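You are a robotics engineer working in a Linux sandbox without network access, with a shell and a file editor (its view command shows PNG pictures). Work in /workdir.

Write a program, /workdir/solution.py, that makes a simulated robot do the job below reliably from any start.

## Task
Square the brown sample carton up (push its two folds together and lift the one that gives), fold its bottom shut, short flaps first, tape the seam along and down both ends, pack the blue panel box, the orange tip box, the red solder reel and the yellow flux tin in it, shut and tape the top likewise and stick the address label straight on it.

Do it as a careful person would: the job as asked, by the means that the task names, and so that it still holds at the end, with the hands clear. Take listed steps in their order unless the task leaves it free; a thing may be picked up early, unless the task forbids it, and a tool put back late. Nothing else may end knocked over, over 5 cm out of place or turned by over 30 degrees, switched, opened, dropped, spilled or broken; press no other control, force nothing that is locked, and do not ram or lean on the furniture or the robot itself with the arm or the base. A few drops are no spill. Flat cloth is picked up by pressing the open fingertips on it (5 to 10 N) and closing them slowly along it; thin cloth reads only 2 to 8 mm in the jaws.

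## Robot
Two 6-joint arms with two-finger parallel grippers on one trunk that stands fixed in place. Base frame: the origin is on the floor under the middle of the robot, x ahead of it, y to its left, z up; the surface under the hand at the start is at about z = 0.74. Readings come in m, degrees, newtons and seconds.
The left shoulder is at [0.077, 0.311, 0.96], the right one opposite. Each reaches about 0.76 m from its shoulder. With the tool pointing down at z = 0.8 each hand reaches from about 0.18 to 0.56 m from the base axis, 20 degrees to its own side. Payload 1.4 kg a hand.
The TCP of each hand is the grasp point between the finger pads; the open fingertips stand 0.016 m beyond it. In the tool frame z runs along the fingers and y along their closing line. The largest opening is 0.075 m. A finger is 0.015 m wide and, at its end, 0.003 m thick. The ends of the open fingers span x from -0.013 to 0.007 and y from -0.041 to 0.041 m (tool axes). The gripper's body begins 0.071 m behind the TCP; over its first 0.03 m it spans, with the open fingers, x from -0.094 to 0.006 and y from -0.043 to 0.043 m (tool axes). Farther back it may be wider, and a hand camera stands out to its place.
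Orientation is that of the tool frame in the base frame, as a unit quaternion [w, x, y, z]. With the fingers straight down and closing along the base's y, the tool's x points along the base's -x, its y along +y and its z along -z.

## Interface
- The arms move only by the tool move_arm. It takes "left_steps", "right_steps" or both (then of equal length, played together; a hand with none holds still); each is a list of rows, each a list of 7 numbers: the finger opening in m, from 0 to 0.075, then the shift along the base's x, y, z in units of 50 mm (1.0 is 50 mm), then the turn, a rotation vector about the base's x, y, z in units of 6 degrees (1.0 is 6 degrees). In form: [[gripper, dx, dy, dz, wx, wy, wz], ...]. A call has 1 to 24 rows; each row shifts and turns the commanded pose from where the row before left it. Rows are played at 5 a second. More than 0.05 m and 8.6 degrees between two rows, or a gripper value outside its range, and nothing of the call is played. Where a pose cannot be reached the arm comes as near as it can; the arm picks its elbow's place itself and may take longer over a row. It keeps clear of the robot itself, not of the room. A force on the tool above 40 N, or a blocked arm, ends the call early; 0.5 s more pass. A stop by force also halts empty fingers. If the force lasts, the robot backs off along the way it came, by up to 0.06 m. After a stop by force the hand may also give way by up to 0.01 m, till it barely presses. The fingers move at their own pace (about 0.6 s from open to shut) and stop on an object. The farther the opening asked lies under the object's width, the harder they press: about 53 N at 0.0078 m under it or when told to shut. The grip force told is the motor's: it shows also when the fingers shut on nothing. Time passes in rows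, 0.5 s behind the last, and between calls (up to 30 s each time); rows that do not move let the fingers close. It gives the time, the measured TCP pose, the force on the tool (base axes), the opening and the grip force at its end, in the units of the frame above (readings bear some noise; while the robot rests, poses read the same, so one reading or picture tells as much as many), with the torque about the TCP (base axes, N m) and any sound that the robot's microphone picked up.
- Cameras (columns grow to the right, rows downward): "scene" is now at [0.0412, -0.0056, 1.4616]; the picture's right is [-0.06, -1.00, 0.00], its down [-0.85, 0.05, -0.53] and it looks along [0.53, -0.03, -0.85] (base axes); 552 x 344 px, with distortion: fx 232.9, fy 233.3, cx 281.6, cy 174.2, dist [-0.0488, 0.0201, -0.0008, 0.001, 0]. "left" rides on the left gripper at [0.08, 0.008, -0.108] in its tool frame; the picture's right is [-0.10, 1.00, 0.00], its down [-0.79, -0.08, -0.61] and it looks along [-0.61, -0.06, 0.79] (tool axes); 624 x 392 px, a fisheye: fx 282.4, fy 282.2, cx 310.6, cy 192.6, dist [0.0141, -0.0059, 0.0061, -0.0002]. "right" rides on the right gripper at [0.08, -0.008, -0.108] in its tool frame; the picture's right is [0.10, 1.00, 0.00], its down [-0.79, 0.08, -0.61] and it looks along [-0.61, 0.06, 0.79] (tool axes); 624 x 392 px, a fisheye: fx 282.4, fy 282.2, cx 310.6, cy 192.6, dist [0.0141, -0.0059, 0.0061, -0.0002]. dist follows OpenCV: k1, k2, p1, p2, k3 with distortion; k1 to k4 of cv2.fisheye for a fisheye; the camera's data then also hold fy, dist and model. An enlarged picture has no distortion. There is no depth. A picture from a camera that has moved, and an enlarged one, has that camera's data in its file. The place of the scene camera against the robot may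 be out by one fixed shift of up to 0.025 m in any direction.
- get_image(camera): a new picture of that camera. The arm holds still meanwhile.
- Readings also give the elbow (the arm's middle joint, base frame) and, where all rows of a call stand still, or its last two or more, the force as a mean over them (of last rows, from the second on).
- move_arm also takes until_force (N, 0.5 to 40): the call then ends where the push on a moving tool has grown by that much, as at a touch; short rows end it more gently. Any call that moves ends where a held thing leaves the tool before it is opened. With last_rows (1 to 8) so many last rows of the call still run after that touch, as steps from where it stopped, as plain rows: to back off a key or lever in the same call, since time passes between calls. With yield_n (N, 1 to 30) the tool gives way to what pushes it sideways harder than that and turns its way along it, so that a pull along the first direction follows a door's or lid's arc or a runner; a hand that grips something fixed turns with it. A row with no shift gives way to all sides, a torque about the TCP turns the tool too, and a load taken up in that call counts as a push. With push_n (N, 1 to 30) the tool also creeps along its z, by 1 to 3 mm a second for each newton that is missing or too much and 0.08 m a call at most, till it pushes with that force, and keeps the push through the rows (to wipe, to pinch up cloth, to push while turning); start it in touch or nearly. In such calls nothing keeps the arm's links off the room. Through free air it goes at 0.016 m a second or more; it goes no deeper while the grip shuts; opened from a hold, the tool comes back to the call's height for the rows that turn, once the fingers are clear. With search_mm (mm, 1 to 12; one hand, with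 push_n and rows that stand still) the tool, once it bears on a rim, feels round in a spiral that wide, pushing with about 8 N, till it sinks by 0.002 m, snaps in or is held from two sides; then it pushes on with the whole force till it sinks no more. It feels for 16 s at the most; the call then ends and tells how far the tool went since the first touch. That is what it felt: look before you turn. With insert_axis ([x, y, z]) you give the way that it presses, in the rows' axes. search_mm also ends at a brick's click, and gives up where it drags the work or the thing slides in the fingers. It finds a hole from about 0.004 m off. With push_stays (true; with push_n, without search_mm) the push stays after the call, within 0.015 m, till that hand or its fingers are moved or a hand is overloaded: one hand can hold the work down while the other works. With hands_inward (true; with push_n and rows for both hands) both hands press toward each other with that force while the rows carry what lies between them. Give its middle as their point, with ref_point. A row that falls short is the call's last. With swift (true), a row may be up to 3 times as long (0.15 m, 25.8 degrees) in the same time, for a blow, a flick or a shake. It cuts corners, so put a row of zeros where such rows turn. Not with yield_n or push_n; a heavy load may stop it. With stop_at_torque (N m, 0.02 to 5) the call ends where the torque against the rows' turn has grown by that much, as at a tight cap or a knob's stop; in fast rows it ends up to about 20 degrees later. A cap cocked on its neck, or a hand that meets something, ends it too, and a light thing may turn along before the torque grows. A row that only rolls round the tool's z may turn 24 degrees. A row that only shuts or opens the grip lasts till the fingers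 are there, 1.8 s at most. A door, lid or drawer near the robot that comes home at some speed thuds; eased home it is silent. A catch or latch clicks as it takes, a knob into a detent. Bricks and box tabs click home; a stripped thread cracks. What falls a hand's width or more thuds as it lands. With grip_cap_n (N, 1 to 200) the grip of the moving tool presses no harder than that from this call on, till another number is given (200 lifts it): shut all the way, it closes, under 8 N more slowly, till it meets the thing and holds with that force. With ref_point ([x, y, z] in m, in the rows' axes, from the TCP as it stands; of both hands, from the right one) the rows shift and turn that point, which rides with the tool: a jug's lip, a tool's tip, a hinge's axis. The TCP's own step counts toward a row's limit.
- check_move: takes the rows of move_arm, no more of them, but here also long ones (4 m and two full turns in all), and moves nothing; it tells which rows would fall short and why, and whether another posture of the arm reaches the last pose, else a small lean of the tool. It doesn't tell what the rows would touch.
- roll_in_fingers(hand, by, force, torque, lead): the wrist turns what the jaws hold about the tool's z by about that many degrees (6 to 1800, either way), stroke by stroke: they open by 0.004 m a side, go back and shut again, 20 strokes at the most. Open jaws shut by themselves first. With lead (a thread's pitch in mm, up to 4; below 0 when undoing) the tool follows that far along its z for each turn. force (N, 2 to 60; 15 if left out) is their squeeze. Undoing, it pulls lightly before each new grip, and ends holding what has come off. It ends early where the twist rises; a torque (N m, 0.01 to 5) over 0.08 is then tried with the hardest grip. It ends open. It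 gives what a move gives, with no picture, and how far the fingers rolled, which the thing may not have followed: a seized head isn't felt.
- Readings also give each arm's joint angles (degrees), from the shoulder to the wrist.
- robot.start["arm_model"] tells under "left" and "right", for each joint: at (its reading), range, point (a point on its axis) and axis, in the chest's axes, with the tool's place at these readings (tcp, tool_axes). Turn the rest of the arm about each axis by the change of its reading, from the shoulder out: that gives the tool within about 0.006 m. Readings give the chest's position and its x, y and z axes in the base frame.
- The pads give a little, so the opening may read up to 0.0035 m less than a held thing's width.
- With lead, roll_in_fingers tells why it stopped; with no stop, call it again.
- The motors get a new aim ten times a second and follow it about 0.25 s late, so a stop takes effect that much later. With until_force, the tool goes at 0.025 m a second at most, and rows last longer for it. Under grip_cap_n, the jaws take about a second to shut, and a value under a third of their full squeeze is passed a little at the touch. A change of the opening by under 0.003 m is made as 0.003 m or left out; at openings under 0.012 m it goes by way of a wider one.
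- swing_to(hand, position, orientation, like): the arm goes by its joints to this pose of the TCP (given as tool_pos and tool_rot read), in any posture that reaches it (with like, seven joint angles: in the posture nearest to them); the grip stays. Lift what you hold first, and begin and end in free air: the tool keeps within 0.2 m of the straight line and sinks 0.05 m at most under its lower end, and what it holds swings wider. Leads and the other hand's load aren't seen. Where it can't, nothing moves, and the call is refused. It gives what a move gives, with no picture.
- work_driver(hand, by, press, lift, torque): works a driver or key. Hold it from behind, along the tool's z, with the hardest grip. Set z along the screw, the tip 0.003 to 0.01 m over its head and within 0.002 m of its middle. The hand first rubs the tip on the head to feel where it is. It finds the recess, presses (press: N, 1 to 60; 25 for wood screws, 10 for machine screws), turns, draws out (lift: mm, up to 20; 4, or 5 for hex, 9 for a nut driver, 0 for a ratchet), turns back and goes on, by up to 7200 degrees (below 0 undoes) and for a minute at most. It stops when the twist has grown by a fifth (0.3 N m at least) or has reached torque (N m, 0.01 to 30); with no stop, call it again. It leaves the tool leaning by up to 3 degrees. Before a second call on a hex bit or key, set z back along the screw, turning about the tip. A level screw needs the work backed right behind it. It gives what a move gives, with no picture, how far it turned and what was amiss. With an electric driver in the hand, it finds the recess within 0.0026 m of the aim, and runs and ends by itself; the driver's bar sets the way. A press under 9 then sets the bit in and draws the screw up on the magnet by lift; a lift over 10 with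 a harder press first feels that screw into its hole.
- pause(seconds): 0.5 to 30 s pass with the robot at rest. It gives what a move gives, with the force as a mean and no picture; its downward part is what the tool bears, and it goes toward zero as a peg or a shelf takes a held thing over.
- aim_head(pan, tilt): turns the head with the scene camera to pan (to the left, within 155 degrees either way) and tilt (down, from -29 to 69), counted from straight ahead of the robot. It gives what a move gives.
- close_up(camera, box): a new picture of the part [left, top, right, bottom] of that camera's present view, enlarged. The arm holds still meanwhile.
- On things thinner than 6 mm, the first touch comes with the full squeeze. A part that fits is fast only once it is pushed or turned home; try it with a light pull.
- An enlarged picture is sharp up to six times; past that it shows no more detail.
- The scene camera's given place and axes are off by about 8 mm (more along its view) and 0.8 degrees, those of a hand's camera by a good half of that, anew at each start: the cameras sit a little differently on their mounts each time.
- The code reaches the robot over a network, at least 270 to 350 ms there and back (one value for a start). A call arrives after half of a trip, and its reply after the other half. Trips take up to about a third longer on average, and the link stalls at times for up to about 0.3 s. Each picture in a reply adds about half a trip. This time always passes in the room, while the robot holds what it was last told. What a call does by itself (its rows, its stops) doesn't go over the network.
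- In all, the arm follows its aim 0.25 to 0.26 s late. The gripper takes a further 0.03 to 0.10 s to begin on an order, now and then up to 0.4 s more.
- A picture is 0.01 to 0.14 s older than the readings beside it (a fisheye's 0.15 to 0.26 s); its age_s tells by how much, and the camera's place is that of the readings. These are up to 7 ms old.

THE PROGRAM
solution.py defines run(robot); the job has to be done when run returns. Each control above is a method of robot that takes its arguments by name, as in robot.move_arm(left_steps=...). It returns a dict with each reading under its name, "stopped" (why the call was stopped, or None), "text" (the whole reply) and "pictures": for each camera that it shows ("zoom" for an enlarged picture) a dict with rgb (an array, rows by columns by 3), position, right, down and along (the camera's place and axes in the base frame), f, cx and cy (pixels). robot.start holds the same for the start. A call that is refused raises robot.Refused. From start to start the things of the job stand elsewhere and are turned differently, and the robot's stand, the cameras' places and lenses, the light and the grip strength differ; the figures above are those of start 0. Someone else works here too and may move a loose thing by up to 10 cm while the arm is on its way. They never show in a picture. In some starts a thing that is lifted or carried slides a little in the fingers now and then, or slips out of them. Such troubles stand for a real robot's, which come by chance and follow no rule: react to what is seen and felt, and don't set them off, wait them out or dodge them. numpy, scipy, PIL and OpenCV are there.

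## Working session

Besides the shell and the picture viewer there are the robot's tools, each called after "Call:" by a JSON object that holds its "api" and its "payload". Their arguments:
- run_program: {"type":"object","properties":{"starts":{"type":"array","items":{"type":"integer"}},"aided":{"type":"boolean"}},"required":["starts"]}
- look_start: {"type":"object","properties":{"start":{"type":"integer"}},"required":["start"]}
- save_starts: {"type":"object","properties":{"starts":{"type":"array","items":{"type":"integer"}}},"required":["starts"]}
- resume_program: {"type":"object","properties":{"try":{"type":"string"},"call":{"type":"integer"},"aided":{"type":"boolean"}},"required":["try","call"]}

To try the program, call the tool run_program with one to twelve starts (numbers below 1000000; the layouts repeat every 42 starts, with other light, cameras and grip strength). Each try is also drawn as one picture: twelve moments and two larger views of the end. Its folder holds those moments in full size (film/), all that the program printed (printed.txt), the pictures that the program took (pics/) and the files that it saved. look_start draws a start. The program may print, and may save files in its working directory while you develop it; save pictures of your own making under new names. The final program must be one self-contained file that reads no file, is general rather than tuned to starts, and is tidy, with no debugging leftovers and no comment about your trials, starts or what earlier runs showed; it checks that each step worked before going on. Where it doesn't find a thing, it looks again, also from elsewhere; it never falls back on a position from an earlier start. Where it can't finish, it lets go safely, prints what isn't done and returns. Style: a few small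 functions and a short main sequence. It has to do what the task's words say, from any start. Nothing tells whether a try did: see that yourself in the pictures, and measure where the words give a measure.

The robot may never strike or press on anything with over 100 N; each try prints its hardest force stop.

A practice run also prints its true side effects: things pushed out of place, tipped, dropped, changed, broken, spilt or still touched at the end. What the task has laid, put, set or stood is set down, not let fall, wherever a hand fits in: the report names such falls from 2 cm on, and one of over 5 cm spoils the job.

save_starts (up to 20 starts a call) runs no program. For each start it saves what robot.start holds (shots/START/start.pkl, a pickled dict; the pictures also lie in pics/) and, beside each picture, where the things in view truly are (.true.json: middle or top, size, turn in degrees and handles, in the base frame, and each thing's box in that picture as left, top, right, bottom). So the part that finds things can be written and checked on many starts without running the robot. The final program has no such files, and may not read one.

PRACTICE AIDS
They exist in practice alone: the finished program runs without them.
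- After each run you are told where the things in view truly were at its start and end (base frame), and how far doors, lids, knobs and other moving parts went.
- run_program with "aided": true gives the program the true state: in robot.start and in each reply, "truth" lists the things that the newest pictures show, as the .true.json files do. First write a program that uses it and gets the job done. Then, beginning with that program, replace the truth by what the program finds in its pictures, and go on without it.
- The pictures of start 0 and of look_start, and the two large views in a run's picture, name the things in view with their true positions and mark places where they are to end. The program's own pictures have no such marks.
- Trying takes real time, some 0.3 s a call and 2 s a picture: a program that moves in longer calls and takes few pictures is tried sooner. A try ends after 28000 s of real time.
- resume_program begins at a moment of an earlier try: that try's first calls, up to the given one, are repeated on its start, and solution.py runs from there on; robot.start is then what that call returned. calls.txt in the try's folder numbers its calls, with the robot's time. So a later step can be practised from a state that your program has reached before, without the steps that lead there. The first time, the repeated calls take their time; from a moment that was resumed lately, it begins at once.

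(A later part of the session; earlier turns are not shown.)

Call:
{"api": "run_program", "payload": {"starts": [2,10,12,13,6,7,14,15,16,17,18,19], "aided": true}}

```text
start 2: the program ran to its end; ended at 660 s after 383 calls; force stops 1, the hardest at 40 N; side effects: none; picture: runs/128_start2/film.png
truly, at the start (base frame, m): blue panel box middle [0.688, 0.23, 0.759], turned 129.0 degrees; brown sample carton inside top [0.448, 0.078, 0.818], turned -108.0 degrees; orange tip box middle [0.605, -0.501, 0.752], turned 126.0 degrees; red solder reel middle [0.488, 0.402, 0.756], turned -18.0 degrees; yellow flux tin middle [0.416, -0.482, 0.755], turned -78.0 degrees; address label middle [0.445, 0.285, 0.815], turned -96.0 degrees; label feeder middle [0.477, 0.282, 0.777], turned -96.0 degrees; brown sample carton left bottom flap middle [0.42, 0.124, 0.748], turned to 0.0 degrees (shut 90.0, open 0.0); brown sample carton front bottom flap middle [0.406, 0.091, 0.742], turned to 0.0 degrees (shut 90.0, open 0.0); brown sample carton back bottom flap middle [0.36, -0.052, 0.751], turned to 0.0 degrees (shut 90.0, open 0.0); brown sample carton left wall middle [0.499, 0.099, 0.748], turned to 2.0 degrees (shut 90.0, open 0.0); brown sample carton back wall middle [0.443, -0.078, 0.751], turned to 178.0 degrees (shut 90.0, open 0.0); brown sample carton left top flap middle [0.577, 0.074, 0.748], turned to 0.0 degrees (shut 90.0, open 0.0); brown sample carton front top flap middle [0.57, 0.039, 0.742], turned to 0.0 degrees (shut 90.0, open 0.0); brown sample carton back top flap middle [0.525, -0.104, 0.751], turned to 0.0 degrees (shut 90.0, open 0.0); red tape gun middle [0.469, -0.306, 0.769], turned 10.0 degrees
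truly, at the end (base frame, m): brown sample carton middle [0.33, -0.028, 0.864], turned -37.0 degrees; blue panel box middle [0.688, 0.23, 0.759], turned 129.0 degrees; brown sample carton inside top [0.376, 0.033, 0.906], turned -37.0 degrees; orange tip box middle [0.607, -0.501, 0.752], turned 126.0 degrees; red solder reel middle [0.488, 0.402, 0.756], turned -18.0 degrees; yellow flux tin middle [0.416, -0.482, 0.755], turned -78.0 degrees; address label middle [0.445, 0.285, 0.815], turned -96.0 degrees; brown sample carton front bottom flap middle [0.331, -0.028, 0.95], turned to 1.4 degrees (shut 90.0, open 0.0); brown sample carton back bottom flap middle [0.482, -0.03, 0.95], turned to -0.3 degrees (shut 90.0, open 0.0); brown sample carton back wall middle [0.482, -0.03, 0.864], turned to 145.3 degrees (shut 90.0, open 0.0); brown sample carton left bottom flap middle [0.318, 0.039, 0.946], turned to -0.6 degrees (shut 90.0, open 0.0); brown sample carton left wall middle [0.318, 0.038, 0.864], turned to 34.7 degrees (shut 90.0, open 0.0); brown sample carton right bottom flap middle [0.494, -0.096, 0.946], turned to 0.8 degrees (shut 90.0, open 0.0); brown sample carton back top flap middle [0.484, -0.028, 0.778], turned to -4.0 degrees (shut 90.0, open 0.0); brown sample carton right wall middle [0.495, -0.097, 0.864], turned to 34.7 degrees (shut 90.0, open 0.0); brown sample carton front top flap middle [0.33, -0.029, 0.778], turned to -0.8 degrees (shut 90.0, open 0.0)
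truly, parts that move: brown sample carton left bottom flap turns from 90 (shut) to 0 (open) degrees: 0 at the start, -0.8 to 5.3 on the way, -0.6 at the end; brown sample carton front bottom flap turns from 90 (shut) to 0 (open) degrees: 0 at the start, -2.1 to 1.5 on the way, 1.4 at the end; brown sample carton back bottom flap turns from 90 (shut) to 0 (open) degrees: 0 at the start, -5 to 0.4 on the way, -0.3 at the end; brown sample carton left wall turns from 90 (shut) to 0 (open) degrees: 2 at the start, 2 to 133.7 on the way, 34.7 at the end; brown sample carton back wall turns from 90 (shut) to 0 (open) degrees: 178 at the start, 46.3 to 178 on the way, 145.3 at the end; brown sample carton left top flap turns from 90 (shut) to 0 (open) degrees: 0 at the start, 0 to 0 on the way, 0 at the end; brown sample carton front top flap turns from 90 (shut) to 0 (open) degrees: 0 at the start, -1.3 to 1.1 on the way, -0.8 at the end; brown sample carton back top flap turns from 90 (shut) to 0 (open) degrees: 0 at the start, -17.6 to 0.5 on the way, -4 at the end

start 10: the program ran to its end; ended at 632 s after 344 calls; force stops 1, the hardest at 40 N; side effects: none; picture: runs/128_start10/film.png
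truly, at the start (base frame, m): blue panel box middle [0.637, -0.011, 0.759], turned -9.0 degrees; brown sample carton inside top [0.418, 0.05, 0.818], turned -90.0 degrees; orange tip box middle [0.6, -0.459, 0.752], turned 32.0 degrees; red solder reel middle [0.662, 0.078, 0.756], turned 157.0 degrees; yellow flux tin middle [0.689, -0.205, 0.755], turned -70.0 degrees; address label middle [0.398, 0.285, 0.815], turned -90.0 degrees; label feeder middle [0.431, 0.285, 0.777], turned -90.0 degrees; brown sample carton left bottom flap middle [0.378, 0.085, 0.748], turned to 0.0 degrees (shut 90.0, open 0.0); brown sample carton left wall middle [0.46, 0.085, 0.748], turned to 2.0 degrees (shut 90.0, open 0.0); brown sample carton front bottom flap middle [0.374, 0.05, 0.742], turned to 0.0 degrees (shut 90.0, open 0.0); brown sample carton left top flap middle [0.542, 0.085, 0.748], turned to 0.0 degrees (shut 90.0, open 0.0); brown sample carton front top flap middle [0.546, 0.05, 0.742], turned to 0.0 degrees (shut 90.0, open 0.0); red tape gun middle [0.469, -0.306, 0.769], turned 10.0 degrees; brown sample carton back bottom flap middle [0.374, -0.1, 0.751], turned to 0.0 degrees (shut 90.0, open 0.0); brown sample carton back wall middle [0.46, -0.1, 0.751], turned to 178.0 degrees (shut 90.0, open 0.0); brown sample carton right bottom flap middle [0.378, -0.135, 0.744], turned to -0.0 degrees (shut 90.0, open 0.0)
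truly, at the end (base frame, m): brown sample carton middle [0.334, -0.037, 0.864], turned -24.0 degrees; blue panel box middle [0.657, 0.224, 0.759], turned 11.0 degrees; orange tip box middle [0.6, -0.459, 0.752], turned 32.0 degrees; red solder reel middle [0.662, 0.078, 0.756], turned 157.0 degrees; yellow flux tin middle [0.689, -0.205, 0.755], turned -70.0 degrees; address label middle [0.398, 0.285, 0.815], turned -90.0 degrees; brown sample carton front bottom flap middle [0.335, -0.037, 0.95], turned to 1.4 degrees (shut 90.0, open 0.0); brown sample carton back bottom flap middle [0.483, -0.007, 0.95], turned to -0.2 degrees (shut 90.0, open 0.0); brown sample carton back wall middle [0.483, -0.007, 0.864], turned to 145.5 degrees (shut 90.0, open 0.0); brown sample carton left bottom flap middle [0.308, 0.026, 0.946], turned to -1.2 degrees (shut 90.0, open 0.0); brown sample carton right bottom flap middle [0.509, -0.069, 0.946], turned to 0.8 degrees (shut 90.0, open 0.0); brown sample carton left wall middle [0.308, 0.025, 0.864], turned to 34.5 degrees (shut 90.0, open 0.0); brown sample carton right wall middle [0.51, -0.069, 0.864], turned to 34.5 degrees (shut 90.0, open 0.0); brown sample carton back top flap middle [0.483, -0.007, 0.778], turned to -0.1 degrees (shut 90.0, open 0.0); brown sample carton front top flap middle [0.334, -0.037, 0.778], turned to 0.2 degrees (shut 90.0, open 0.0); brown sample carton left top flap middle [0.308, 0.025, 0.782], turned to -0.7 degrees (shut 90.0, open 0.0)
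truly, parts that move: brown sample carton left bottom flap turns from 90 (shut) to 0 (open) degrees: 0 at the start, -2.8 to 5.6 on the way, -1.2 at the end; brown sample carton left wall turns from 90 (shut) to 0 (open) degrees: 2 at the start, 2 to 135 on the way, 34.5 at the end; brown sample carton front bottom flap turns from 90 (shut) to 0 (open) degrees: 0 at the start, -2.7 to 3.4 on the way, 1.4 at the end; brown sample carton left top flap turns from 90 (shut) to 0 (open) degrees: 0 at the start, -0.7 to 3.4 on the way, -0.7 at the end; brown sample carton front top flap turns from 90 (shut) to 0 (open) degrees: 0 at the start, -1.3 to 1.3 on the way, 0.2 at the end; brown sample carton back bottom flap turns from 90 (shut) to 0 (open) degrees: 0 at the start, -1.6 to 1.6 on the way, -0.2 at the end; brown sample carton back wall turns from 90 (shut) to 0 (open) degrees: 178 at the start, 45 to 178 on the way, 145.5 at the end; brown sample carton right bottom flap turns from 90 (shut) to 0 (open) degrees: -0 at the start, -0 to 7.4 on the way, 0.8 at the end

start 12: the program ran to its end; ended at 672 s after 336 calls; force stops 0; side effects: none; picture: runs/128_start12/film.png
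truly, at the start (base frame, m): brown sample carton middle [0.431, 0.034, 0.742], turned -100.0 degrees; blue panel box middle [0.435, 0.209, 0.759], turned 14.0 degrees; brown sample carton inside top [0.389, 0.041, 0.818], turned -100.0 degrees; orange tip box middle [0.538, -0.502, 0.752], turned -149.0 degrees; red solder reel middle [0.443, 0.361, 0.756], turned 28.0 degrees; yellow flux tin middle [0.625, -0.233, 0.755], turned -123.0 degrees; address label middle [0.238, 0.247, 0.815], turned -80.0 degrees; red tape gun middle [0.369, -0.306, 0.769], turned 10.0 degrees; label feeder middle [0.271, 0.253, 0.777], turned -80.0 degrees; brown sample carton right bottom flap middle [0.318, -0.134, 0.744], turned to -0.0 degrees (shut 90.0, open 0.0); brown sample carton right wall middle [0.4, -0.148, 0.744], turned to 2.0 degrees (shut 90.0, open 0.0); brown sample carton back bottom flap middle [0.32, -0.099, 0.751], turned to 0.0 degrees (shut 90.0, open 0.0); brown sample carton back wall middle [0.405, -0.114, 0.751], turned to 178.0 degrees (shut 90.0, open 0.0); brown sample carton back top flap middle [0.491, -0.128, 0.751], turned to 0.0 degrees (shut 90.0, open 0.0)
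truly, at the end (base frame, m): brown sample carton middle [0.334, -0.055, 0.864], turned -16.0 degrees; blue panel box middle [0.435, 0.209, 0.759], turned 14.0 degrees; brown sample carton inside top [0.355, 0.019, 0.906], turned -16.0 degrees; orange tip box middle [0.538, -0.502, 0.752], turned -149.0 degrees; red solder reel middle [0.443, 0.361, 0.756], turned 28.0 degrees; yellow flux tin middle [0.625, -0.233, 0.755], turned -123.0 degrees; address label middle [0.238, 0.247, 0.815], turned -80.0 degrees; brown sample carton back bottom flap middle [0.476, 0.002, 0.95], turned to -0.5 degrees (shut 90.0, open 0.0); brown sample carton front bottom flap middle [0.334, -0.054, 0.95], turned to 0.9 degrees (shut 90.0, open 0.0); brown sample carton back wall middle [0.476, 0.001, 0.863], turned to 144.1 degrees (shut 90.0, open 0.0); brown sample carton left bottom flap middle [0.299, 0.005, 0.946], turned to 0.9 degrees (shut 90.0, open 0.0); brown sample carton right bottom flap middle [0.511, -0.057, 0.946], turned to 1.2 degrees (shut 90.0, open 0.0); brown sample carton left wall middle [0.298, 0.005, 0.864], turned to 35.9 degrees (shut 90.0, open 0.0); brown sample carton right wall middle [0.512, -0.058, 0.864], turned to 35.9 degrees (shut 90.0, open 0.0); brown sample carton front top flap middle [0.334, -0.055, 0.778], turned to -0.5 degrees (shut 90.0, open 0.0); brown sample carton back top flap middle [0.477, 0.006, 0.777], turned to -8.7 degrees (shut 90.0, open 0.0)
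truly, parts that move: brown sample carton right bottom flap turns from 90 (shut) to 0 (open) degrees: -0 at the start, -0.1 to 5.8 on the way, 1.2 at the end; brown sample carton right wall turns from 90 (shut) to 0 (open) degrees: 2 at the start, 2 to 135 on the way, 35.9 at the end; brown sample carton back bottom flap turns from 90 (shut) to 0 (open) degrees: 0 at the start, -7.7 to 0.5 on the way, -0.5 at the end; brown sample carton back wall turns from 90 (shut) to 0 (open) degrees: 178 at the start, 45 to 178 on the way, 144.1 at the end; brown sample carton back top flap turns from 90 (shut) to 0 (open) degrees: 0 at the start, -22.2 to 0.5 on the way, -8.7 at the end; brown sample carton left bottom flap turns from 90 (shut) to 0 (open) degrees: 0 at the start, 0 to 3.9 on the way, 0.9 at the end; brown sample carton front top flap turns from 90 (shut) to 0 (open) degrees: 0 at the start, -0.9 to 0.1 on the way, -0.5 at the end; brown sample carton left top flap turns from 90 (shut) to 0 (open) degrees: 0 at the start, 0 to 0.3 on the way, 0.3 at the end

start 13: the program ran to its end; ended at 480 s after 238 calls; force stops 0; side effects: none; picture: runs/128_start13/film.png
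truly, at the start (base frame, m): brown sample carton middle [0.44, 0.001, 0.742], turned -7.0 degrees; blue panel box middle [0.506, 0.24, 0.759], turned -164.0 degrees; brown sample carton inside top [0.435, -0.041, 0.818], turned -7.0 degrees; orange tip box middle [0.449, -0.481, 0.752], turned -138.0 degrees; red solder reel middle [0.318, 0.333, 0.756], turned 10.0 degrees; yellow flux tin middle [0.699, -0.32, 0.755], turned -163.0 degrees; address label middle [0.401, 0.372, 0.815], turned -94.0 degrees; brown sample carton left top flap middle [0.416, 0.087, 0.748], turned to 0.0 degrees (shut 90.0, open 0.0); brown sample carton left wall middle [0.406, 0.005, 0.748], turned to 2.0 degrees (shut 90.0, open 0.0); brown sample carton front top flap middle [0.451, 0.086, 0.742], turned to 0.0 degrees (shut 90.0, open 0.0); brown sample carton left bottom flap middle [0.395, -0.077, 0.748], turned to 0.0 degrees (shut 90.0, open 0.0); brown sample carton front bottom flap middle [0.43, -0.085, 0.742], turned to 0.1 degrees (shut 90.0, open 0.0); red tape gun middle [0.419, -0.256, 0.769], turned 10.0 degrees; label feeder middle [0.434, 0.369, 0.777], turned -94.0 degrees; brown sample carton back top flap middle [0.6, 0.068, 0.751], turned to 0.0 degrees (shut 90.0, open 0.0); brown sample carton back wall middle [0.589, -0.018, 0.751], turned to 178.0 degrees (shut 90.0, open 0.0)
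truly, at the end (base frame, m): brown sample carton middle [0.289, -0.064, 0.864], turned -35.0 degrees; blue panel box middle [0.506, 0.24, 0.759], turned -164.0 degrees; brown sample carton inside top [0.332, 0.0, 0.906], turned -35.0 degrees; orange tip box middle [0.449, -0.481, 0.752], turned -138.0 degrees; red solder reel middle [0.318, 0.333, 0.756], turned 10.0 degrees; yellow flux tin middle [0.699, -0.32, 0.755], turned -163.0 degrees; address label middle [0.401, 0.372, 0.815], turned -94.0 degrees; brown sample carton front bottom flap middle [0.289, -0.063, 0.95], turned to 0.9 degrees (shut 90.0, open 0.0); brown sample carton left bottom flap middle [0.274, 0.004, 0.946], turned to -0.4 degrees (shut 90.0, open 0.0); brown sample carton left wall middle [0.274, 0.003, 0.864], turned to 35.4 degrees (shut 90.0, open 0.0); brown sample carton back bottom flap middle [0.441, -0.058, 0.95], turned to -0.1 degrees (shut 90.0, open 0.0); brown sample carton back wall middle [0.441, -0.058, 0.864], turned to 144.6 degrees (shut 90.0, open 0.0); brown sample carton front top flap middle [0.289, -0.064, 0.778], turned to -0.6 degrees (shut 90.0, open 0.0); brown sample carton right bottom flap middle [0.456, -0.124, 0.946], turned to 0.9 degrees (shut 90.0, open 0.0); brown sample carton right wall middle [0.456, -0.125, 0.864], turned to 35.4 degrees (shut 90.0, open 0.0); brown sample carton left top flap middle [0.274, 0.004, 0.782], turned to -0.0 degrees (shut 90.0, open 0.0)
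truly, parts that move: brown sample carton left top flap turns from 90 (shut) to 0 (open) degrees: 0 at the start, 0 to 0.4 on the way, -0 at the end; brown sample carton left wall turns from 90 (shut) to 0 (open) degrees: 2 at the start, 2 to 135 on the way, 35.4 at the end; brown sample carton front top flap turns from 90 (shut) to 0 (open) degrees: 0 at the start, -5 to 1.3 on the way, -0.6 at the end; brown sample carton left bottom flap turns from 90 (shut) to 0 (open) degrees: 0 at the start, -0.9 to 4.9 on the way, -0.4 at the end; brown sample carton front bottom flap turns from 90 (shut) to 0 (open) degrees: 0.1 at the start, -1.9 to 1.3 on the way, 0.9 at the end; brown sample carton back top flap turns from 90 (shut) to 0 (open) degrees: 0 at the start, -12.2 to 0.8 on the way, 0.8 at the end; brown sample carton back wall turns from 90 (shut) to 0 (open) degrees: 178 at the start, 45 to 178 on the way, 144.6 at the end; brown sample carton back bottom flap turns from 90 (shut) to 0 (open) degrees: 0 at the start, -3.7 to 0.5 on the way, -0.1 at the end

start 6: the program ran to its end; ended at 502 s after 270 calls; force stops 0; side effects: none; picture: runs/128_start6/film.png
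truly, at the start (base frame, m): blue panel box middle [0.586, 0.222, 0.759], turned -166.0 degrees; brown sample carton inside top [0.259, 0.016, 0.82], turned -111.0 degrees; orange tip box middle [0.651, -0.388, 0.752], turned -147.0 degrees; red solder reel middle [0.541, -0.024, 0.756], turned -112.0 degrees; yellow flux tin middle [0.345, -0.474, 0.755], turned -161.0 degrees; address label middle [0.299, 0.355, 0.815], turned -122.0 degrees; brown sample carton left bottom flap middle [0.234, 0.064, 0.75], turned to 0.0 degrees (shut 90.0, open 0.0); brown sample carton left wall middle [0.311, 0.035, 0.751], turned to 2.0 degrees (shut 90.0, open 0.0); brown sample carton front bottom flap middle [0.218, 0.033, 0.743], turned to 0.0 degrees (shut 90.0, open 0.0); brown sample carton left top flap middle [0.388, 0.005, 0.752], turned to 0.0 degrees (shut 90.0, open 0.0); brown sample carton front top flap middle [0.379, -0.029, 0.745], turned to 0.0 degrees (shut 90.0, open 0.0); red tape gun middle [0.369, -0.256, 0.769], turned 10.0 degrees; brown sample carton back bottom flap middle [0.164, -0.107, 0.75], turned to 0.0 degrees (shut 90.0, open 0.0); brown sample carton back wall middle [0.245, -0.138, 0.751], turned to 178.0 degrees (shut 90.0, open 0.0); label feeder middle [0.327, 0.338, 0.777], turned -122.0 degrees; brown sample carton back top flap middle [0.326, -0.169, 0.751], turned to 0.1 degrees (shut 90.0, open 0.0)
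truly, at the end (base frame, m): brown sample carton middle [0.301, -0.096, 0.864], turned 34.0 degrees; blue panel box middle [0.586, 0.222, 0.759], turned -166.0 degrees; brown sample carton inside top [0.258, -0.032, 0.906], turned 34.0 degrees; orange tip box middle [0.651, -0.388, 0.752], turned -147.0 degrees; red solder reel middle [0.543, -0.022, 0.756], turned -113.0 degrees; yellow flux tin middle [0.345, -0.474, 0.755], turned -161.0 degrees; address label middle [0.299, 0.355, 0.815], turned -122.0 degrees; brown sample carton front bottom flap middle [0.301, -0.095, 0.95], turned to 1.1 degrees (shut 90.0, open 0.0); brown sample carton right bottom flap middle [0.419, 0.037, 0.946], turned to 1.2 degrees (shut 90.0, open 0.0); brown sample carton left bottom flap middle [0.234, -0.085, 0.946], turned to 0.0 degrees (shut 90.0, open 0.0); brown sample carton back bottom flap middle [0.353, 0.047, 0.95], turned to -0.5 degrees (shut 90.0, open 0.0); brown sample carton right wall middle [0.42, 0.036, 0.864], turned to 34.8 degrees (shut 90.0, open 0.0); brown sample carton left wall middle [0.234, -0.085, 0.864], turned to 34.8 degrees (shut 90.0, open 0.0); brown sample carton back wall middle [0.353, 0.047, 0.864], turned to 145.2 degrees (shut 90.0, open 0.0); brown sample carton front top flap middle [0.301, -0.096, 0.778], turned to -0.1 degrees (shut 90.0, open 0.0); brown sample carton right top flap middle [0.42, 0.036, 0.782], turned to -0.1 degrees (shut 90.0, open 0.0)
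truly, parts that move: brown sample carton left bottom flap turns from 90 (shut) to 0 (open) degrees: 0 at the start, -0.9 to 4.4 on the way, 0 at the end; brown sample carton left wall turns from 90 (shut) to 0 (open) degrees: 2 at the start, 2 to 135 on the way, 34.8 at the end; brown sample carton front bottom flap turns from 90 (shut) to 0 (open) degrees: 0 at the start, -1.6 to 1.5 on the way, 1.1 at the end; brown sample carton left top flap turns from 90 (shut) to 0 (open) degrees: 0 at the start, -0.2 to 0.4 on the way, -0.2 at the end; brown sample carton front top flap turns from 90 (shut) to 0 (open) degrees: 0 at the start, -0.4 to 1.1 on the way, -0.1 at the end; brown sample carton back bottom flap turns from 90 (shut) to 0 (open) degrees: 0 at the start, -5.1 to 0.8 on the way, -0.5 at the end; brown sample carton back wall turns from 90 (shut) to 0 (open) degrees: 178 at the start, 45 to 178 on the way, 145.2 at the end; brown sample carton back top flap turns from 90 (shut) to 0 (open) degrees: 0.1 at the start, -11.6 to 0.5 on the way, 0.4 at the end

start 7: the program ran to its end; ended at 754 s after 389 calls; force stops 0; side effects: none; picture: runs/128_start7/film.png
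truly, at the start (base frame, m): blue panel box middle [0.608, -0.023, 0.759], turned -2.0 degrees; brown sample carton inside top [0.368, 0.0, 0.818], turned -90.0 degrees; orange tip box middle [0.598, -0.509, 0.752], turned 11.0 degrees; red solder reel middle [0.534, 0.273, 0.756], turned 178.0 degrees; yellow flux tin middle [0.427, -0.537, 0.755], turned 127.0 degrees; address label middle [0.348, 0.235, 0.815], turned -90.0 degrees; brown sample carton left bottom flap middle [0.328, 0.035, 0.748], turned to 0.0 degrees (shut 90.0, open 0.0); label feeder middle [0.381, 0.235, 0.777], turned -90.0 degrees; brown sample carton left wall middle [0.41, 0.035, 0.748], turned to 2.0 degrees (shut 90.0, open 0.0); brown sample carton front bottom flap middle [0.324, 0.0, 0.742], turned to 0.0 degrees (shut 90.0, open 0.0); brown sample carton left top flap middle [0.492, 0.035, 0.748], turned to 0.0 degrees (shut 90.0, open 0.0); red tape gun middle [0.419, -0.356, 0.769], turned 10.0 degrees; brown sample carton front top flap middle [0.496, 0.0, 0.742], turned to 0.0 degrees (shut 90.0, open 0.0); brown sample carton back bottom flap middle [0.324, -0.15, 0.751], turned to 0.0 degrees (shut 90.0, open 0.0); brown sample carton back wall middle [0.41, -0.15, 0.751], turned to 178.0 degrees (shut 90.0, open 0.0); brown sample carton right bottom flap middle [0.327, -0.185, 0.744], turned to -0.0 degrees (shut 90.0, open 0.0)
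truly, at the end (base frame, m): brown sample carton middle [0.319, -0.036, 0.864], turned -27.0 degrees; blue panel box middle [0.656, 0.259, 0.759], turned 23.0 degrees; brown sample carton inside top [0.354, 0.032, 0.906], turned -27.0 degrees; orange tip box middle [0.598, -0.509, 0.752], turned 11.0 degrees; red solder reel middle [0.534, 0.273, 0.756], turned 178.0 degrees; yellow flux tin middle [0.427, -0.537, 0.755], turned 127.0 degrees; address label middle [0.348, 0.235, 0.815], turned -90.0 degrees; brown sample carton back bottom flap middle [0.468, -0.005, 0.95], turned to 1.4 degrees (shut 90.0, open 0.0); brown sample carton front bottom flap middle [0.32, -0.035, 0.95], turned to 1.4 degrees (shut 90.0, open 0.0); brown sample carton back wall middle [0.468, -0.005, 0.864], turned to 142.2 degrees (shut 90.0, open 0.0); brown sample carton left bottom flap middle [0.295, 0.032, 0.946], turned to -1.0 degrees (shut 90.0, open 0.0); brown sample carton right bottom flap middle [0.492, -0.073, 0.946], turned to -1.1 degrees (shut 90.0, open 0.0); brown sample carton left wall middle [0.296, 0.032, 0.864], turned to 37.8 degrees (shut 90.0, open 0.0); brown sample carton right wall middle [0.492, -0.072, 0.864], turned to 37.8 degrees (shut 90.0, open 0.0); brown sample carton front top flap middle [0.319, -0.036, 0.778], turned to -0.1 degrees (shut 90.0, open 0.0); brown sample carton back top flap middle [0.468, -0.004, 0.778], turned to -0.3 degrees (shut 90.0, open 0.0)
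truly, parts that move: brown sample carton left bottom flap turns from 90 (shut) to 0 (open) degrees: 0 at the start, -1.6 to 6.1 on the way, -1 at the end; brown sample carton left wall turns from 90 (shut) to 0 (open) degrees: 2 at the start, 2 to 135 on the way, 37.8 at the end; brown sample carton front bottom flap turns from 90 (shut) to 0 (open) degrees: 0 at the start, -2.8 to 3.4 on the way, 1.4 at the end; brown sample carton left top flap turns from 90 (shut) to 0 (open) degrees: 0 at the start, 0 to 0.2 on the way, 0.1 at the end; brown sample carton front top flap turns from 90 (shut) to 0 (open) degrees: 0 at the start, -0.6 to 1.4 on the way, -0.1 at the end; brown sample carton back bottom flap turns from 90 (shut) to 0 (open) degrees: 0 at the start, -3.9 to 2.2 on the way, 1.4 at the end; brown sample carton back wall turns from 90 (shut) to 0 (open) degrees: 178 at the start, 45 to 178 on the way, 142.2 at the end; brown sample carton right bottom flap turns from 90 (shut) to 0 (open) degrees: -0 at the start, -1.2 to 7.6 on the way, -1.1 at the end

start 14: the program ran to its end; ended at 150 s after 94 calls; force stops 0; side effects: so gun was pushed out of place; picture: runs/128_start14/film.png
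truly, at the start (base frame, m): brown sample carton middle [0.418, -0.033, 0.742], turned -79.0 degrees; blue panel box middle [0.508, 0.356, 0.759], turned -116.0 degrees; brown sample carton inside top [0.377, -0.041, 0.818], turned -79.0 degrees; orange tip box middle [0.378, -0.578, 0.752], turned 45.0 degrees; red solder reel middle [0.656, 0.013, 0.756], turned -58.0 degrees; yellow flux tin middle [0.632, -0.551, 0.755], turned -172.0 degrees; address label middle [0.37, 0.19, 0.815], turned -79.0 degrees; brown sample carton left bottom flap middle [0.331, -0.014, 0.748], turned to 0.0 degrees (shut 90.0, open 0.0); label feeder middle [0.403, 0.197, 0.777], turned -79.0 degrees; brown sample carton left wall middle [0.412, 0.002, 0.748], turned to 2.0 degrees (shut 90.0, open 0.0); brown sample carton front bottom flap middle [0.334, -0.049, 0.742], turned to 0.0 degrees (shut 90.0, open 0.0); brown sample carton left top flap middle [0.493, 0.017, 0.748], turned to 0.0 degrees (shut 90.0, open 0.0); brown sample carton front top flap middle [0.503, -0.017, 0.742], turned to 0.0 degrees (shut 90.0, open 0.0); brown sample carton back bottom flap middle [0.361, -0.196, 0.751], turned to 0.0 degrees (shut 90.0, open 0.0); brown sample carton back wall middle [0.446, -0.18, 0.751], turned to 178.0 degrees (shut 90.0, open 0.0); red tape gun middle [0.469, -0.356, 0.769], turned 10.0 degrees
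truly, at the end (base frame, m): brown sample carton middle [0.428, -0.006, 0.742], turned -91.0 degrees; blue panel box middle [0.508, 0.356, 0.759], turned -116.0 degrees; brown sample carton inside top [0.386, -0.005, 0.818], turned -91.0 degrees; orange tip box middle [0.378, -0.578, 0.752], turned 45.0 degrees; red solder reel middle [0.656, 0.013, 0.756], turned -58.0 degrees; yellow flux tin middle [0.632, -0.551, 0.755], turned -172.0 degrees; address label middle [0.37, 0.19, 0.815], turned -79.0 degrees; red tape gun middle [0.296, -0.331, 0.769], turned 11.0 degrees; brown sample carton back bottom flap middle [0.338, -0.154, 0.751], turned to 0.0 degrees (shut 90.0, open 0.0); brown sample carton right wall middle [0.423, -0.191, 0.744], turned to 2.0 degrees (shut 90.0, open 0.0); brown sample carton back wall middle [0.424, -0.156, 0.751], turned to 178.0 degrees (shut 90.0, open 0.0); label feeder middle [0.403, 0.197, 0.777], turned -79.0 degrees; brown sample carton right top flap middle [0.506, -0.193, 0.744], turned to -0.0 degrees (shut 90.0, open 0.0); brown sample carton back top flap middle [0.511, -0.158, 0.751], turned to 0.0 degrees (shut 90.0, open 0.0); brown sample carton front bottom flap middle [0.342, -0.004, 0.742], turned to 0.0 degrees (shut 90.0, open 0.0); brown sample carton left bottom flap middle [0.347, 0.031, 0.748], turned to 0.0 degrees (shut 90.0, open 0.0)
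truly, parts that move: brown sample carton left bottom flap turns from 90 (shut) to 0 (open) degrees: 0 at the start, 0 to 0 on the way, 0 at the end; brown sample carton left wall turns from 90 (shut) to 0 (open) degrees: 2 at the start, 2 to 2 on the way, 2 at the end; brown sample carton front bottom flap turns from 90 (shut) to 0 (open) degrees: 0 at the start, 0 to 0 on the way, 0 at the end; brown sample carton left top flap turns from 90 (shut) to 0 (open) degrees: 0 at the start, 0 to 0 on the way, 0 at the end; brown sample carton front top flap turns from 90 (shut) to 0 (open) degrees: 0 at the start, 0 to 0 on the way, 0 at the end; brown sample carton back bottom flap turns from 90 (shut) to 0 (open) degrees: 0 at the start, 0 to 0 on the way, 0 at the end; brown sample carton back wall turns from 90 (shut) to 0 (open) degrees: 178 at the start, 178 to 178 on the way, 178 at the end; brown sample carton right bottom flap turns from 90 (shut) to 0 (open) degrees: -0 at the start, -0 to -0 on the way, -0 at the end

start 15: the program ran to its end; ended at 568 s after 297 calls; force stops 0; side effects: none; picture: runs/128_start15/film.png
truly, at the start (base frame, m): brown sample carton middle [0.372, 0.114, 0.742], turned -64.0 degrees; blue panel box middle [0.558, 0.073, 0.759], turned -60.0 degrees; brown sample carton inside top [0.334, 0.096, 0.818], turned -64.0 degrees; orange tip box middle [0.673, -0.413, 0.752], turned 159.0 degrees; red solder reel middle [0.448, 0.379, 0.756], turned -38.0 degrees; yellow flux tin middle [0.28, -0.434, 0.755], turned -175.0 degrees; address label middle [0.23, 0.358, 0.815], turned -92.0 degrees; brown sample carton left wall middle [0.357, 0.145, 0.748], turned to 2.0 degrees (shut 90.0, open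 0.0); brown sample carton left top flap middle [0.431, 0.181, 0.748], turned to 0.0 degrees (shut 90.0, open 0.0); label feeder middle [0.263, 0.357, 0.777], turned -92.0 degrees; brown sample carton left bottom flap middle [0.283, 0.11, 0.748], turned to 0.0 degrees (shut 90.0, open 0.0); brown sample carton front top flap middle [0.45, 0.151, 0.742], turned to 0.0 degrees (shut 90.0, open 0.0); brown sample carton front bottom flap middle [0.294, 0.076, 0.742], turned to 0.0 degrees (shut 90.0, open 0.0); red tape gun middle [0.369, -0.256, 0.769], turned 10.0 degrees; brown sample carton back wall middle [0.437, -0.022, 0.751], turned to 178.0 degrees (shut 90.0, open 0.0); brown sample carton back top flap middle [0.515, 0.016, 0.751], turned to 0.0 degrees (shut 90.0, open 0.0)
truly, at the end (base frame, m): brown sample carton middle [0.332, -0.038, 0.864], turned -21.0 degrees; blue panel box middle [0.536, 0.261, 0.759], turned -43.0 degrees; brown sample carton inside top [0.359, 0.034, 0.906], turned -21.0 degrees; orange tip box middle [0.673, -0.413, 0.752], turned 159.0 degrees; red solder reel middle [0.448, 0.379, 0.756], turned -38.0 degrees; yellow flux tin middle [0.28, -0.434, 0.755], turned -175.0 degrees; address label middle [0.23, 0.358, 0.815], turned -92.0 degrees; brown sample carton back bottom flap middle [0.48, -0.001, 0.95], turned to -0.0 degrees (shut 90.0, open 0.0); brown sample carton front bottom flap middle [0.333, -0.037, 0.95], turned to 1.4 degrees (shut 90.0, open 0.0); brown sample carton back wall middle [0.48, -0.001, 0.864], turned to 146.4 degrees (shut 90.0, open 0.0); brown sample carton left bottom flap middle [0.303, 0.022, 0.946], turned to -0.5 degrees (shut 90.0, open 0.0); brown sample carton right bottom flap middle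 [0.509, -0.06, 0.946], turned to 0.8 degrees (shut 90.0, open 0.0); brown sample carton left wall middle [0.303, 0.021, 0.864], turned to 33.6 degrees (shut 90.0, open 0.0); brown sample carton right wall middle [0.509, -0.06, 0.864], turned to 33.6 degrees (shut 90.0, open 0.0); brown sample carton back top flap middle [0.48, -0.001, 0.778], turned to 0.8 degrees (shut 90.0, open 0.0); brown sample carton front top flap middle [0.332, -0.038, 0.778], turned to -0.4 degrees (shut 90.0, open 0.0)
truly, parts that move: brown sample carton left wall turns from 90 (shut) to 0 (open) degrees: 2 at the start, 2 to 135 on the way, 33.6 at the end; brown sample carton left top flap turns from 90 (shut) to 0 (open) degrees: 0 at the start, 0 to 0 on the way, -0 at the end; brown sample carton left bottom flap turns from 90 (shut) to 0 (open) degrees: 0 at the start, -0.5 to 2.9 on the way, -0.5 at the end; brown sample carton front top flap turns from 90 (shut) to 0 (open) degrees: 0 at the start, -3 to 1.3 on the way, -0.4 at the end; brown sample carton front bottom flap turns from 90 (shut) to 0 (open) degrees: 0 at the start, -1.2 to 1.5 on the way, 1.4 at the end; brown sample carton back wall turns from 90 (shut) to 0 (open) degrees: 178 at the start, 45 to 178 on the way, 146.4 at the end; brown sample carton back top flap turns from 90 (shut) to 0 (open) degrees: 0 at the start, -3.7 to 1.6 on the way, 0.8 at the end; brown sample carton right bottom flap turns from 90 (shut) to 0 (open) degrees: -0 at the start, -0 to 7.7 on the way, 0.8 at the end

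start 16: the program ran to its end; ended at 462 s after 252 calls; force stops 0; side effects: none; picture: runs/128_start16/film.png
truly, at the start (base frame, m): blue panel box middle [0.52, 0.406, 0.759], turned 112.0 degrees; brown sample carton inside top [0.368, 0.097, 0.818], turned -96.0 degrees; orange tip box middle [0.492, -0.497, 0.752], turned -71.0 degrees; red solder reel middle [0.402, 0.45, 0.756], turned 134.0 degrees; yellow flux tin middle [0.322, -0.463, 0.755], turned -26.0 degrees; address label middle [0.281, 0.327, 0.815], turned -92.0 degrees; brown sample carton left bottom flap middle [0.331, 0.136, 0.748], turned to 0.0 degrees (shut 90.0, open 0.0); red tape gun middle [0.369, -0.256, 0.769], turned 10.0 degrees; brown sample carton front bottom flap middle [0.324, 0.102, 0.742], turned to 0.0 degrees (shut 90.0, open 0.0); label feeder middle [0.314, 0.326, 0.777], turned -92.0 degrees; brown sample carton left wall middle [0.413, 0.127, 0.748], turned to 2.0 degrees (shut 90.0, open 0.0); brown sample carton back bottom flap middle [0.307, -0.047, 0.751], turned to 0.0 degrees (shut 90.0, open 0.0); brown sample carton left top flap middle [0.495, 0.118, 0.748], turned to 0.0 degrees (shut 90.0, open 0.0); brown sample carton front top flap middle [0.495, 0.083, 0.742], turned to 0.0 degrees (shut 90.0, open 0.0); brown sample carton back wall middle [0.393, -0.057, 0.751], turned to 178.0 degrees (shut 90.0, open 0.0); brown sample carton right bottom flap middle [0.307, -0.083, 0.744], turned to -0.0 degrees (shut 90.0, open 0.0)
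truly, at the end (base frame, m): brown sample carton middle [0.281, -0.025, 0.864], turned -20.0 degrees; blue panel box middle [0.52, 0.406, 0.759], turned 112.0 degrees; brown sample carton inside top [0.308, 0.047, 0.906], turned -20.0 degrees; orange tip box middle [0.492, -0.497, 0.752], turned -71.0 degrees; red solder reel middle [0.402, 0.45, 0.756], turned 134.0 degrees; yellow flux tin middle [0.322, -0.463, 0.755], turned -26.0 degrees; address label middle [0.281, 0.327, 0.815], turned -92.0 degrees; brown sample carton back bottom flap middle [0.427, 0.014, 0.95], turned to 0.8 degrees (shut 90.0, open 0.0); brown sample carton front bottom flap middle [0.281, -0.023, 0.95], turned to 3.1 degrees (shut 90.0, open 0.0); brown sample carton back wall middle [0.428, 0.014, 0.864], turned to 145.7 degrees (shut 90.0, open 0.0); brown sample carton right bottom flap middle [0.458, -0.045, 0.946], turned to 0.9 degrees (shut 90.0, open 0.0); brown sample carton right wall middle [0.458, -0.046, 0.864], turned to 34.3 degrees (shut 90.0, open 0.0); brown sample carton left bottom flap middle [0.25, 0.036, 0.946], turned to -1.3 degrees (shut 90.0, open 0.0); brown sample carton left wall middle [0.251, 0.035, 0.864], turned to 34.3 degrees (shut 90.0, open 0.0); brown sample carton back top flap middle [0.427, 0.014, 0.778], turned to 0.6 degrees (shut 90.0, open 0.0); brown sample carton front top flap middle [0.281, -0.025, 0.778], turned to -0.2 degrees (shut 90.0, open 0.0)
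truly, parts that move: brown sample carton left bottom flap turns from 90 (shut) to 0 (open) degrees: 0 at the start, -1.8 to 3.2 on the way, -1.3 at the end; brown sample carton front bottom flap turns from 90 (shut) to 0 (open) degrees: 0 at the start, -0.4 to 13.2 on the way, 3.1 at the end; brown sample carton left wall turns from 90 (shut) to 0 (open) degrees: 2 at the start, 2 to 135 on the way, 34.3 at the end; brown sample carton back bottom flap turns from 90 (shut) to 0 (open) degrees: 0 at the start, -1.1 to 1 on the way, 0.8 at the end; brown sample carton left top flap turns from 90 (shut) to 0 (open) degrees: 0 at the start, 0 to 4 on the way, 1.1 at the end; brown sample carton front top flap turns from 90 (shut) to 0 (open) degrees: 0 at the start, -3.3 to 1.1 on the way, -0.2 at the end; brown sample carton back wall turns from 90 (shut) to 0 (open) degrees: 178 at the start, 45 to 178 on the way, 145.7 at the end; brown sample carton right bottom flap turns from 90 (shut) to 0 (open) degrees: -0 at the start, -0 to 5 on the way, 0.9 at the end

start 17: the program ran to its end; ended at 53 s after 38 calls; force stops 0; side effects: none; picture: runs/128_start17/film.png
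truly, at the start (base frame, m): brown sample carton middle [0.46, 0.1, 0.742], turned -90.0 degrees; blue panel box middle [0.488, 0.469, 0.759], turned -105.0 degrees; brown sample carton inside top [0.418, 0.1, 0.818], turned -90.0 degrees; orange tip box middle [0.564, -0.442, 0.752], turned -84.0 degrees; red solder reel middle [0.628, 0.465, 0.756], turned 35.0 degrees; yellow flux tin middle [0.458, -0.399, 0.755], turned -18.0 degrees; address label middle [0.398, 0.335, 0.815], turned -90.0 degrees; red tape gun middle [0.469, -0.256, 0.769], turned 10.0 degrees; label feeder middle [0.431, 0.335, 0.777], turned -90.0 degrees; brown sample carton right bottom flap middle [0.378, -0.085, 0.744], turned to -0.0 degrees (shut 90.0, open 0.0); brown sample carton right wall middle [0.46, -0.085, 0.744], turned to 2.0 degrees (shut 90.0, open 0.0); brown sample carton back bottom flap middle [0.374, -0.05, 0.751], turned to 0.0 degrees (shut 90.0, open 0.0)
truly, at the end (base frame, m): brown sample carton middle [0.46, 0.1, 0.742], turned -90.0 degrees; blue panel box middle [0.488, 0.469, 0.759], turned -105.0 degrees; brown sample carton inside top [0.418, 0.1, 0.818], turned -90.0 degrees; orange tip box middle [0.564, -0.442, 0.752], turned -84.0 degrees; red solder reel middle [0.628, 0.465, 0.756], turned 35.0 degrees; yellow flux tin middle [0.458, -0.399, 0.755], turned -18.0 degrees; address label middle [0.398, 0.335, 0.815], turned -90.0 degrees; label feeder middle [0.431, 0.335, 0.777], turned -90.0 degrees; red tape gun middle [0.469, -0.256, 0.769], turned 10.0 degrees; brown sample carton left bottom flap middle [0.378, 0.135, 0.748], turned to 0.0 degrees (shut 90.0, open 0.0); brown sample carton front bottom flap middle [0.374, 0.1, 0.742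], turned to 0.0 degrees (shut 90.0, open 0.0); brown sample carton left wall middle [0.46, 0.135, 0.748], turned to 2.0 degrees (shut 90.0, open 0.0); brown sample carton right bottom flap middle [0.378, -0.085, 0.744], turned to -0.0 degrees (shut 90.0, open 0.0)
truly, parts that move: brown sample carton right bottom flap turns from 90 (shut) to 0 (open) degrees: -0 at the start, -0 to -0 on the way, -0 at the end; brown sample carton right wall turns from 90 (shut) to 0 (open) degrees: 2 at the start, 2 to 2 on the way, 2 at the end; brown sample carton back bottom flap turns from 90 (shut) to 0 (open) degrees: 0 at the start, 0 to 0 on the way, 0 at the end; brown sample carton left bottom flap turns from 90 (shut) to 0 (open) degrees: 0 at the start, 0 to 0 on the way, 0 at the end; brown sample carton front bottom flap turns from 90 (shut) to 0 (open) degrees: 0 at the start, 0 to 0 on the way, 0 at the end; brown sample carton left wall turns from 90 (shut) to 0 (open) degrees: 2 at the start, 2 to 2 on the way, 2 at the end; brown sample carton back wall turns from 90 (shut) to 0 (open) degrees: 178 at the start, 178 to 178 on the way, 178 at the end; brown sample carton back top flap turns from 90 (shut) to 0 (open) degrees: 0 at the start, 0 to 0 on the way, 0 at the end

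start 18: the program ran to its end; ended at 852 s after 416 calls; force stops 1, the hardest at 40 N; side effects: none; picture: runs/128_start18/film.png
truly, at the start (base frame, m): blue panel box middle [0.543, 0.184, 0.759], turned 28.0 degrees; brown sample carton inside top [0.359, -0.011, 0.818], turned -87.0 degrees; orange tip box middle [0.501, -0.525, 0.752], turned 115.0 degrees; red solder reel middle [0.604, -0.025, 0.756], turned -89.0 degrees; yellow flux tin middle [0.377, -0.518, 0.755], turned -30.0 degrees; address label middle [0.348, 0.242, 0.815], turned -98.0 degrees; brown sample carton left bottom flap middle [0.317, 0.022, 0.748], turned to 0.0 degrees (shut 90.0, open 0.0); brown sample carton left wall middle [0.399, 0.026, 0.748], turned to 2.0 degrees (shut 90.0, open 0.0); brown sample carton front bottom flap middle [0.315, -0.014, 0.742], turned to 0.0 degrees (shut 90.0, open 0.0); label feeder middle [0.38, 0.237, 0.777], turned -98.0 degrees; brown sample carton left top flap middle [0.482, 0.031, 0.748], turned to 0.0 degrees (shut 90.0, open 0.0); brown sample carton front top flap middle [0.487, -0.004, 0.742], turned to 0.0 degrees (shut 90.0, open 0.0); red tape gun middle [0.419, -0.356, 0.769], turned 10.0 degrees; brown sample carton back bottom flap middle [0.323, -0.163, 0.751], turned to 0.0 degrees (shut 90.0, open 0.0); brown sample carton back wall middle [0.41, -0.159, 0.751], turned to 178.0 degrees (shut 90.0, open 0.0); brown sample carton right bottom flap middle [0.329, -0.198, 0.744], turned to -0.0 degrees (shut 90.0, open 0.0)
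truly, at the end (base frame, m): brown sample carton middle [0.453, 0.012, 0.864], turned 154.0 degrees; blue panel box middle [0.573, 0.258, 0.759], turned 36.0 degrees; brown sample carton inside top [0.419, -0.057, 0.906], turned 154.0 degrees; orange tip box middle [0.501, -0.525, 0.752], turned 115.0 degrees; red solder reel middle [0.657, 0.38, 0.756], turned -50.0 degrees; yellow flux tin middle [0.377, -0.518, 0.755], turned -30.0 degrees; address label middle [0.349, 0.242, 0.815], turned -97.0 degrees; brown sample carton front bottom flap middle [0.453, 0.011, 0.95], turned to 0.5 degrees (shut 90.0, open 0.0); brown sample carton right bottom flap middle [0.28, 0.04, 0.946], turned to 1.0 degrees (shut 90.0, open 0.0); brown sample carton left wall middle [0.479, -0.059, 0.864], turned to 40.6 degrees (shut 90.0, open 0.0); brown sample carton right wall middle [0.28, 0.041, 0.864], turned to 40.6 degrees (shut 90.0, open 0.0); brown sample carton left bottom flap middle [0.479, -0.058, 0.946], turned to 1.3 degrees (shut 90.0, open 0.0); label feeder middle [0.382, 0.238, 0.777], turned -97.0 degrees; brown sample carton back wall middle [0.306, -0.03, 0.864], turned to 139.4 degrees (shut 90.0, open 0.0); brown sample carton back bottom flap middle [0.306, -0.03, 0.95], turned to 1.0 degrees (shut 90.0, open 0.0); brown sample carton left top flap middle [0.479, -0.059, 0.782], turned to -0.0 degrees (shut 90.0, open 0.0)
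truly, parts that move: brown sample carton left bottom flap turns from 90 (shut) to 0 (open) degrees: 0 at the start, -0.8 to 7.5 on the way, 1.3 at the end; brown sample carton left wall turns from 90 (shut) to 0 (open) degrees: 2 at the start, 2 to 135 on the way, 40.6 at the end; brown sample carton front bottom flap turns from 90 (shut) to 0 (open) degrees: 0 at the start, -3.9 to 1.4 on the way, 0.5 at the end; brown sample carton left top flap turns from 90 (shut) to 0 (open) degrees: 0 at the start, 0 to 0.1 on the way, -0 at the end; brown sample carton front top flap turns from 90 (shut) to 0 (open) degrees: 0 at the start, -0.1 to 1.2 on the way, 0.1 at the end; brown sample carton back bottom flap turns from 90 (shut) to 0 (open) degrees: 0 at the start, -7.1 to 1.6 on the way, 1 at the end; brown sample carton back wall turns from 90 (shut) to 0 (open) degrees: 178 at the start, 45 to 178 on the way, 139.4 at the end; brown sample carton right bottom flap turns from 90 (shut) to 0 (open) degrees: -0 at the start, -1.1 to 6.2 on the way, 1 at the end

start 19: the program ran to its end; ended at 573 s after 281 calls; force stops 1, the hardest at 41 N; side effects: none; picture: runs/128_start19/film.png
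truly, at the start (base frame, m): brown sample carton middle [0.315, 0.086, 0.742], turned -87.0 degrees; blue panel box middle [0.452, 0.382, 0.759], turned -2.0 degrees; brown sample carton inside top [0.273, 0.083, 0.818], turned -87.0 degrees; orange tip box middle [0.612, -0.425, 0.752], turned -87.0 degrees; red solder reel middle [0.562, 0.427, 0.756], turned -39.0 degrees; yellow flux tin middle [0.624, -0.252, 0.755], turned 19.0 degrees; address label middle [0.296, 0.338, 0.815], turned -98.0 degrees; brown sample carton back bottom flap middle [0.238, -0.069, 0.751], turned to 0.0 degrees (shut 90.0, open 0.0); brown sample carton back wall middle [0.324, -0.064, 0.751], turned to 178.0 degrees (shut 90.0, open 0.0); label feeder middle [0.329, 0.334, 0.777], turned -98.0 degrees; brown sample carton front bottom flap middle [0.229, 0.081, 0.742], turned to 0.0 degrees (shut 90.0, open 0.0); brown sample carton back top flap middle [0.41, -0.058, 0.751], turned to 0.0 degrees (shut 90.0, open 0.0); brown sample carton left bottom flap middle [0.231, 0.116, 0.748], turned to 0.0 degrees (shut 90.0, open 0.0); brown sample carton left wall middle [0.313, 0.121, 0.748], turned to 2.0 degrees (shut 90.0, open 0.0); brown sample carton front top flap middle [0.401, 0.091, 0.742], turned to 0.0 degrees (shut 90.0, open 0.0); brown sample carton left top flap middle [0.395, 0.126, 0.748], turned to 0.0 degrees (shut 90.0, open 0.0)
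truly, at the end (base frame, m): brown sample carton middle [0.345, -0.017, 0.864], turned -69.0 degrees; blue panel box middle [0.452, 0.382, 0.759], turned -2.0 degrees; brown sample carton inside top [0.417, 0.01, 0.906], turned -69.0 degrees; orange tip box middle [0.612, -0.425, 0.752], turned -87.0 degrees; red solder reel middle [0.562, 0.427, 0.756], turned -39.0 degrees; yellow flux tin middle [0.624, -0.252, 0.755], turned 19.0 degrees; address label middle [0.296, 0.338, 0.815], turned -98.0 degrees; brown sample carton left bottom flap middle [0.383, 0.084, 0.946], turned to -0.5 degrees (shut 90.0, open 0.0); brown sample carton left wall middle [0.383, 0.084, 0.864], turned to 65.8 degrees (shut 90.0, open 0.0); brown sample carton right bottom flap middle [0.461, -0.124, 0.946], turned to 1.1 degrees (shut 90.0, open 0.0); brown sample carton right wall middle [0.462, -0.125, 0.864], turned to 65.8 degrees (shut 90.0, open 0.0); brown sample carton left top flap middle [0.383, 0.083, 0.782], turned to 1.0 degrees (shut 90.0, open 0.0); brown sample carton front bottom flap middle [0.346, -0.017, 0.95], turned to 1.3 degrees (shut 90.0, open 0.0); brown sample carton right top flap middle [0.461, -0.125, 0.782], turned to 0.0 degrees (shut 90.0, open 0.0); brown sample carton back bottom flap middle [0.499, -0.024, 0.95], turned to -0.3 degrees (shut 90.0, open 0.0); brown sample carton back wall middle [0.499, -0.024, 0.864], turned to 114.2 degrees (shut 90.0, open 0.0)
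truly, parts that move: brown sample carton back bottom flap turns from 90 (shut) to 0 (open) degrees: 0 at the start, -0.9 to 0.5 on the way, -0.3 at the end; brown sample carton back wall turns from 90 (shut) to 0 (open) degrees: 178 at the start, 45 to 178 on the way, 114.2 at the end; brown sample carton front bottom flap turns from 90 (shut) to 0 (open) degrees: 0 at the start, -4.2 to 14.1 on the way, 1.3 at the end; brown sample carton back top flap turns from 90 (shut) to 0 (open) degrees: 0 at the start, 0 to 1.4 on the way, 1.4 at the end; brown sample carton left bottom flap turns from 90 (shut) to 0 (open) degrees: 0 at the start, -4.6 to 9.2 on the way, -0.5 at the end; brown sample carton left wall turns from 90 (shut) to 0 (open) degrees: 2 at the start, 2 to 135 on the way, 65.8 at the end; brown sample carton front top flap turns from 90 (shut) to 0 (open) degrees: 0 at the start, -3.3 to 1.1 on the way, -0.8 at the end; brown sample carton left top flap turns from 90 (shut) to 0 (open) degrees: 0 at the start, 0 to 1.4 on the way, 1 at the end
```

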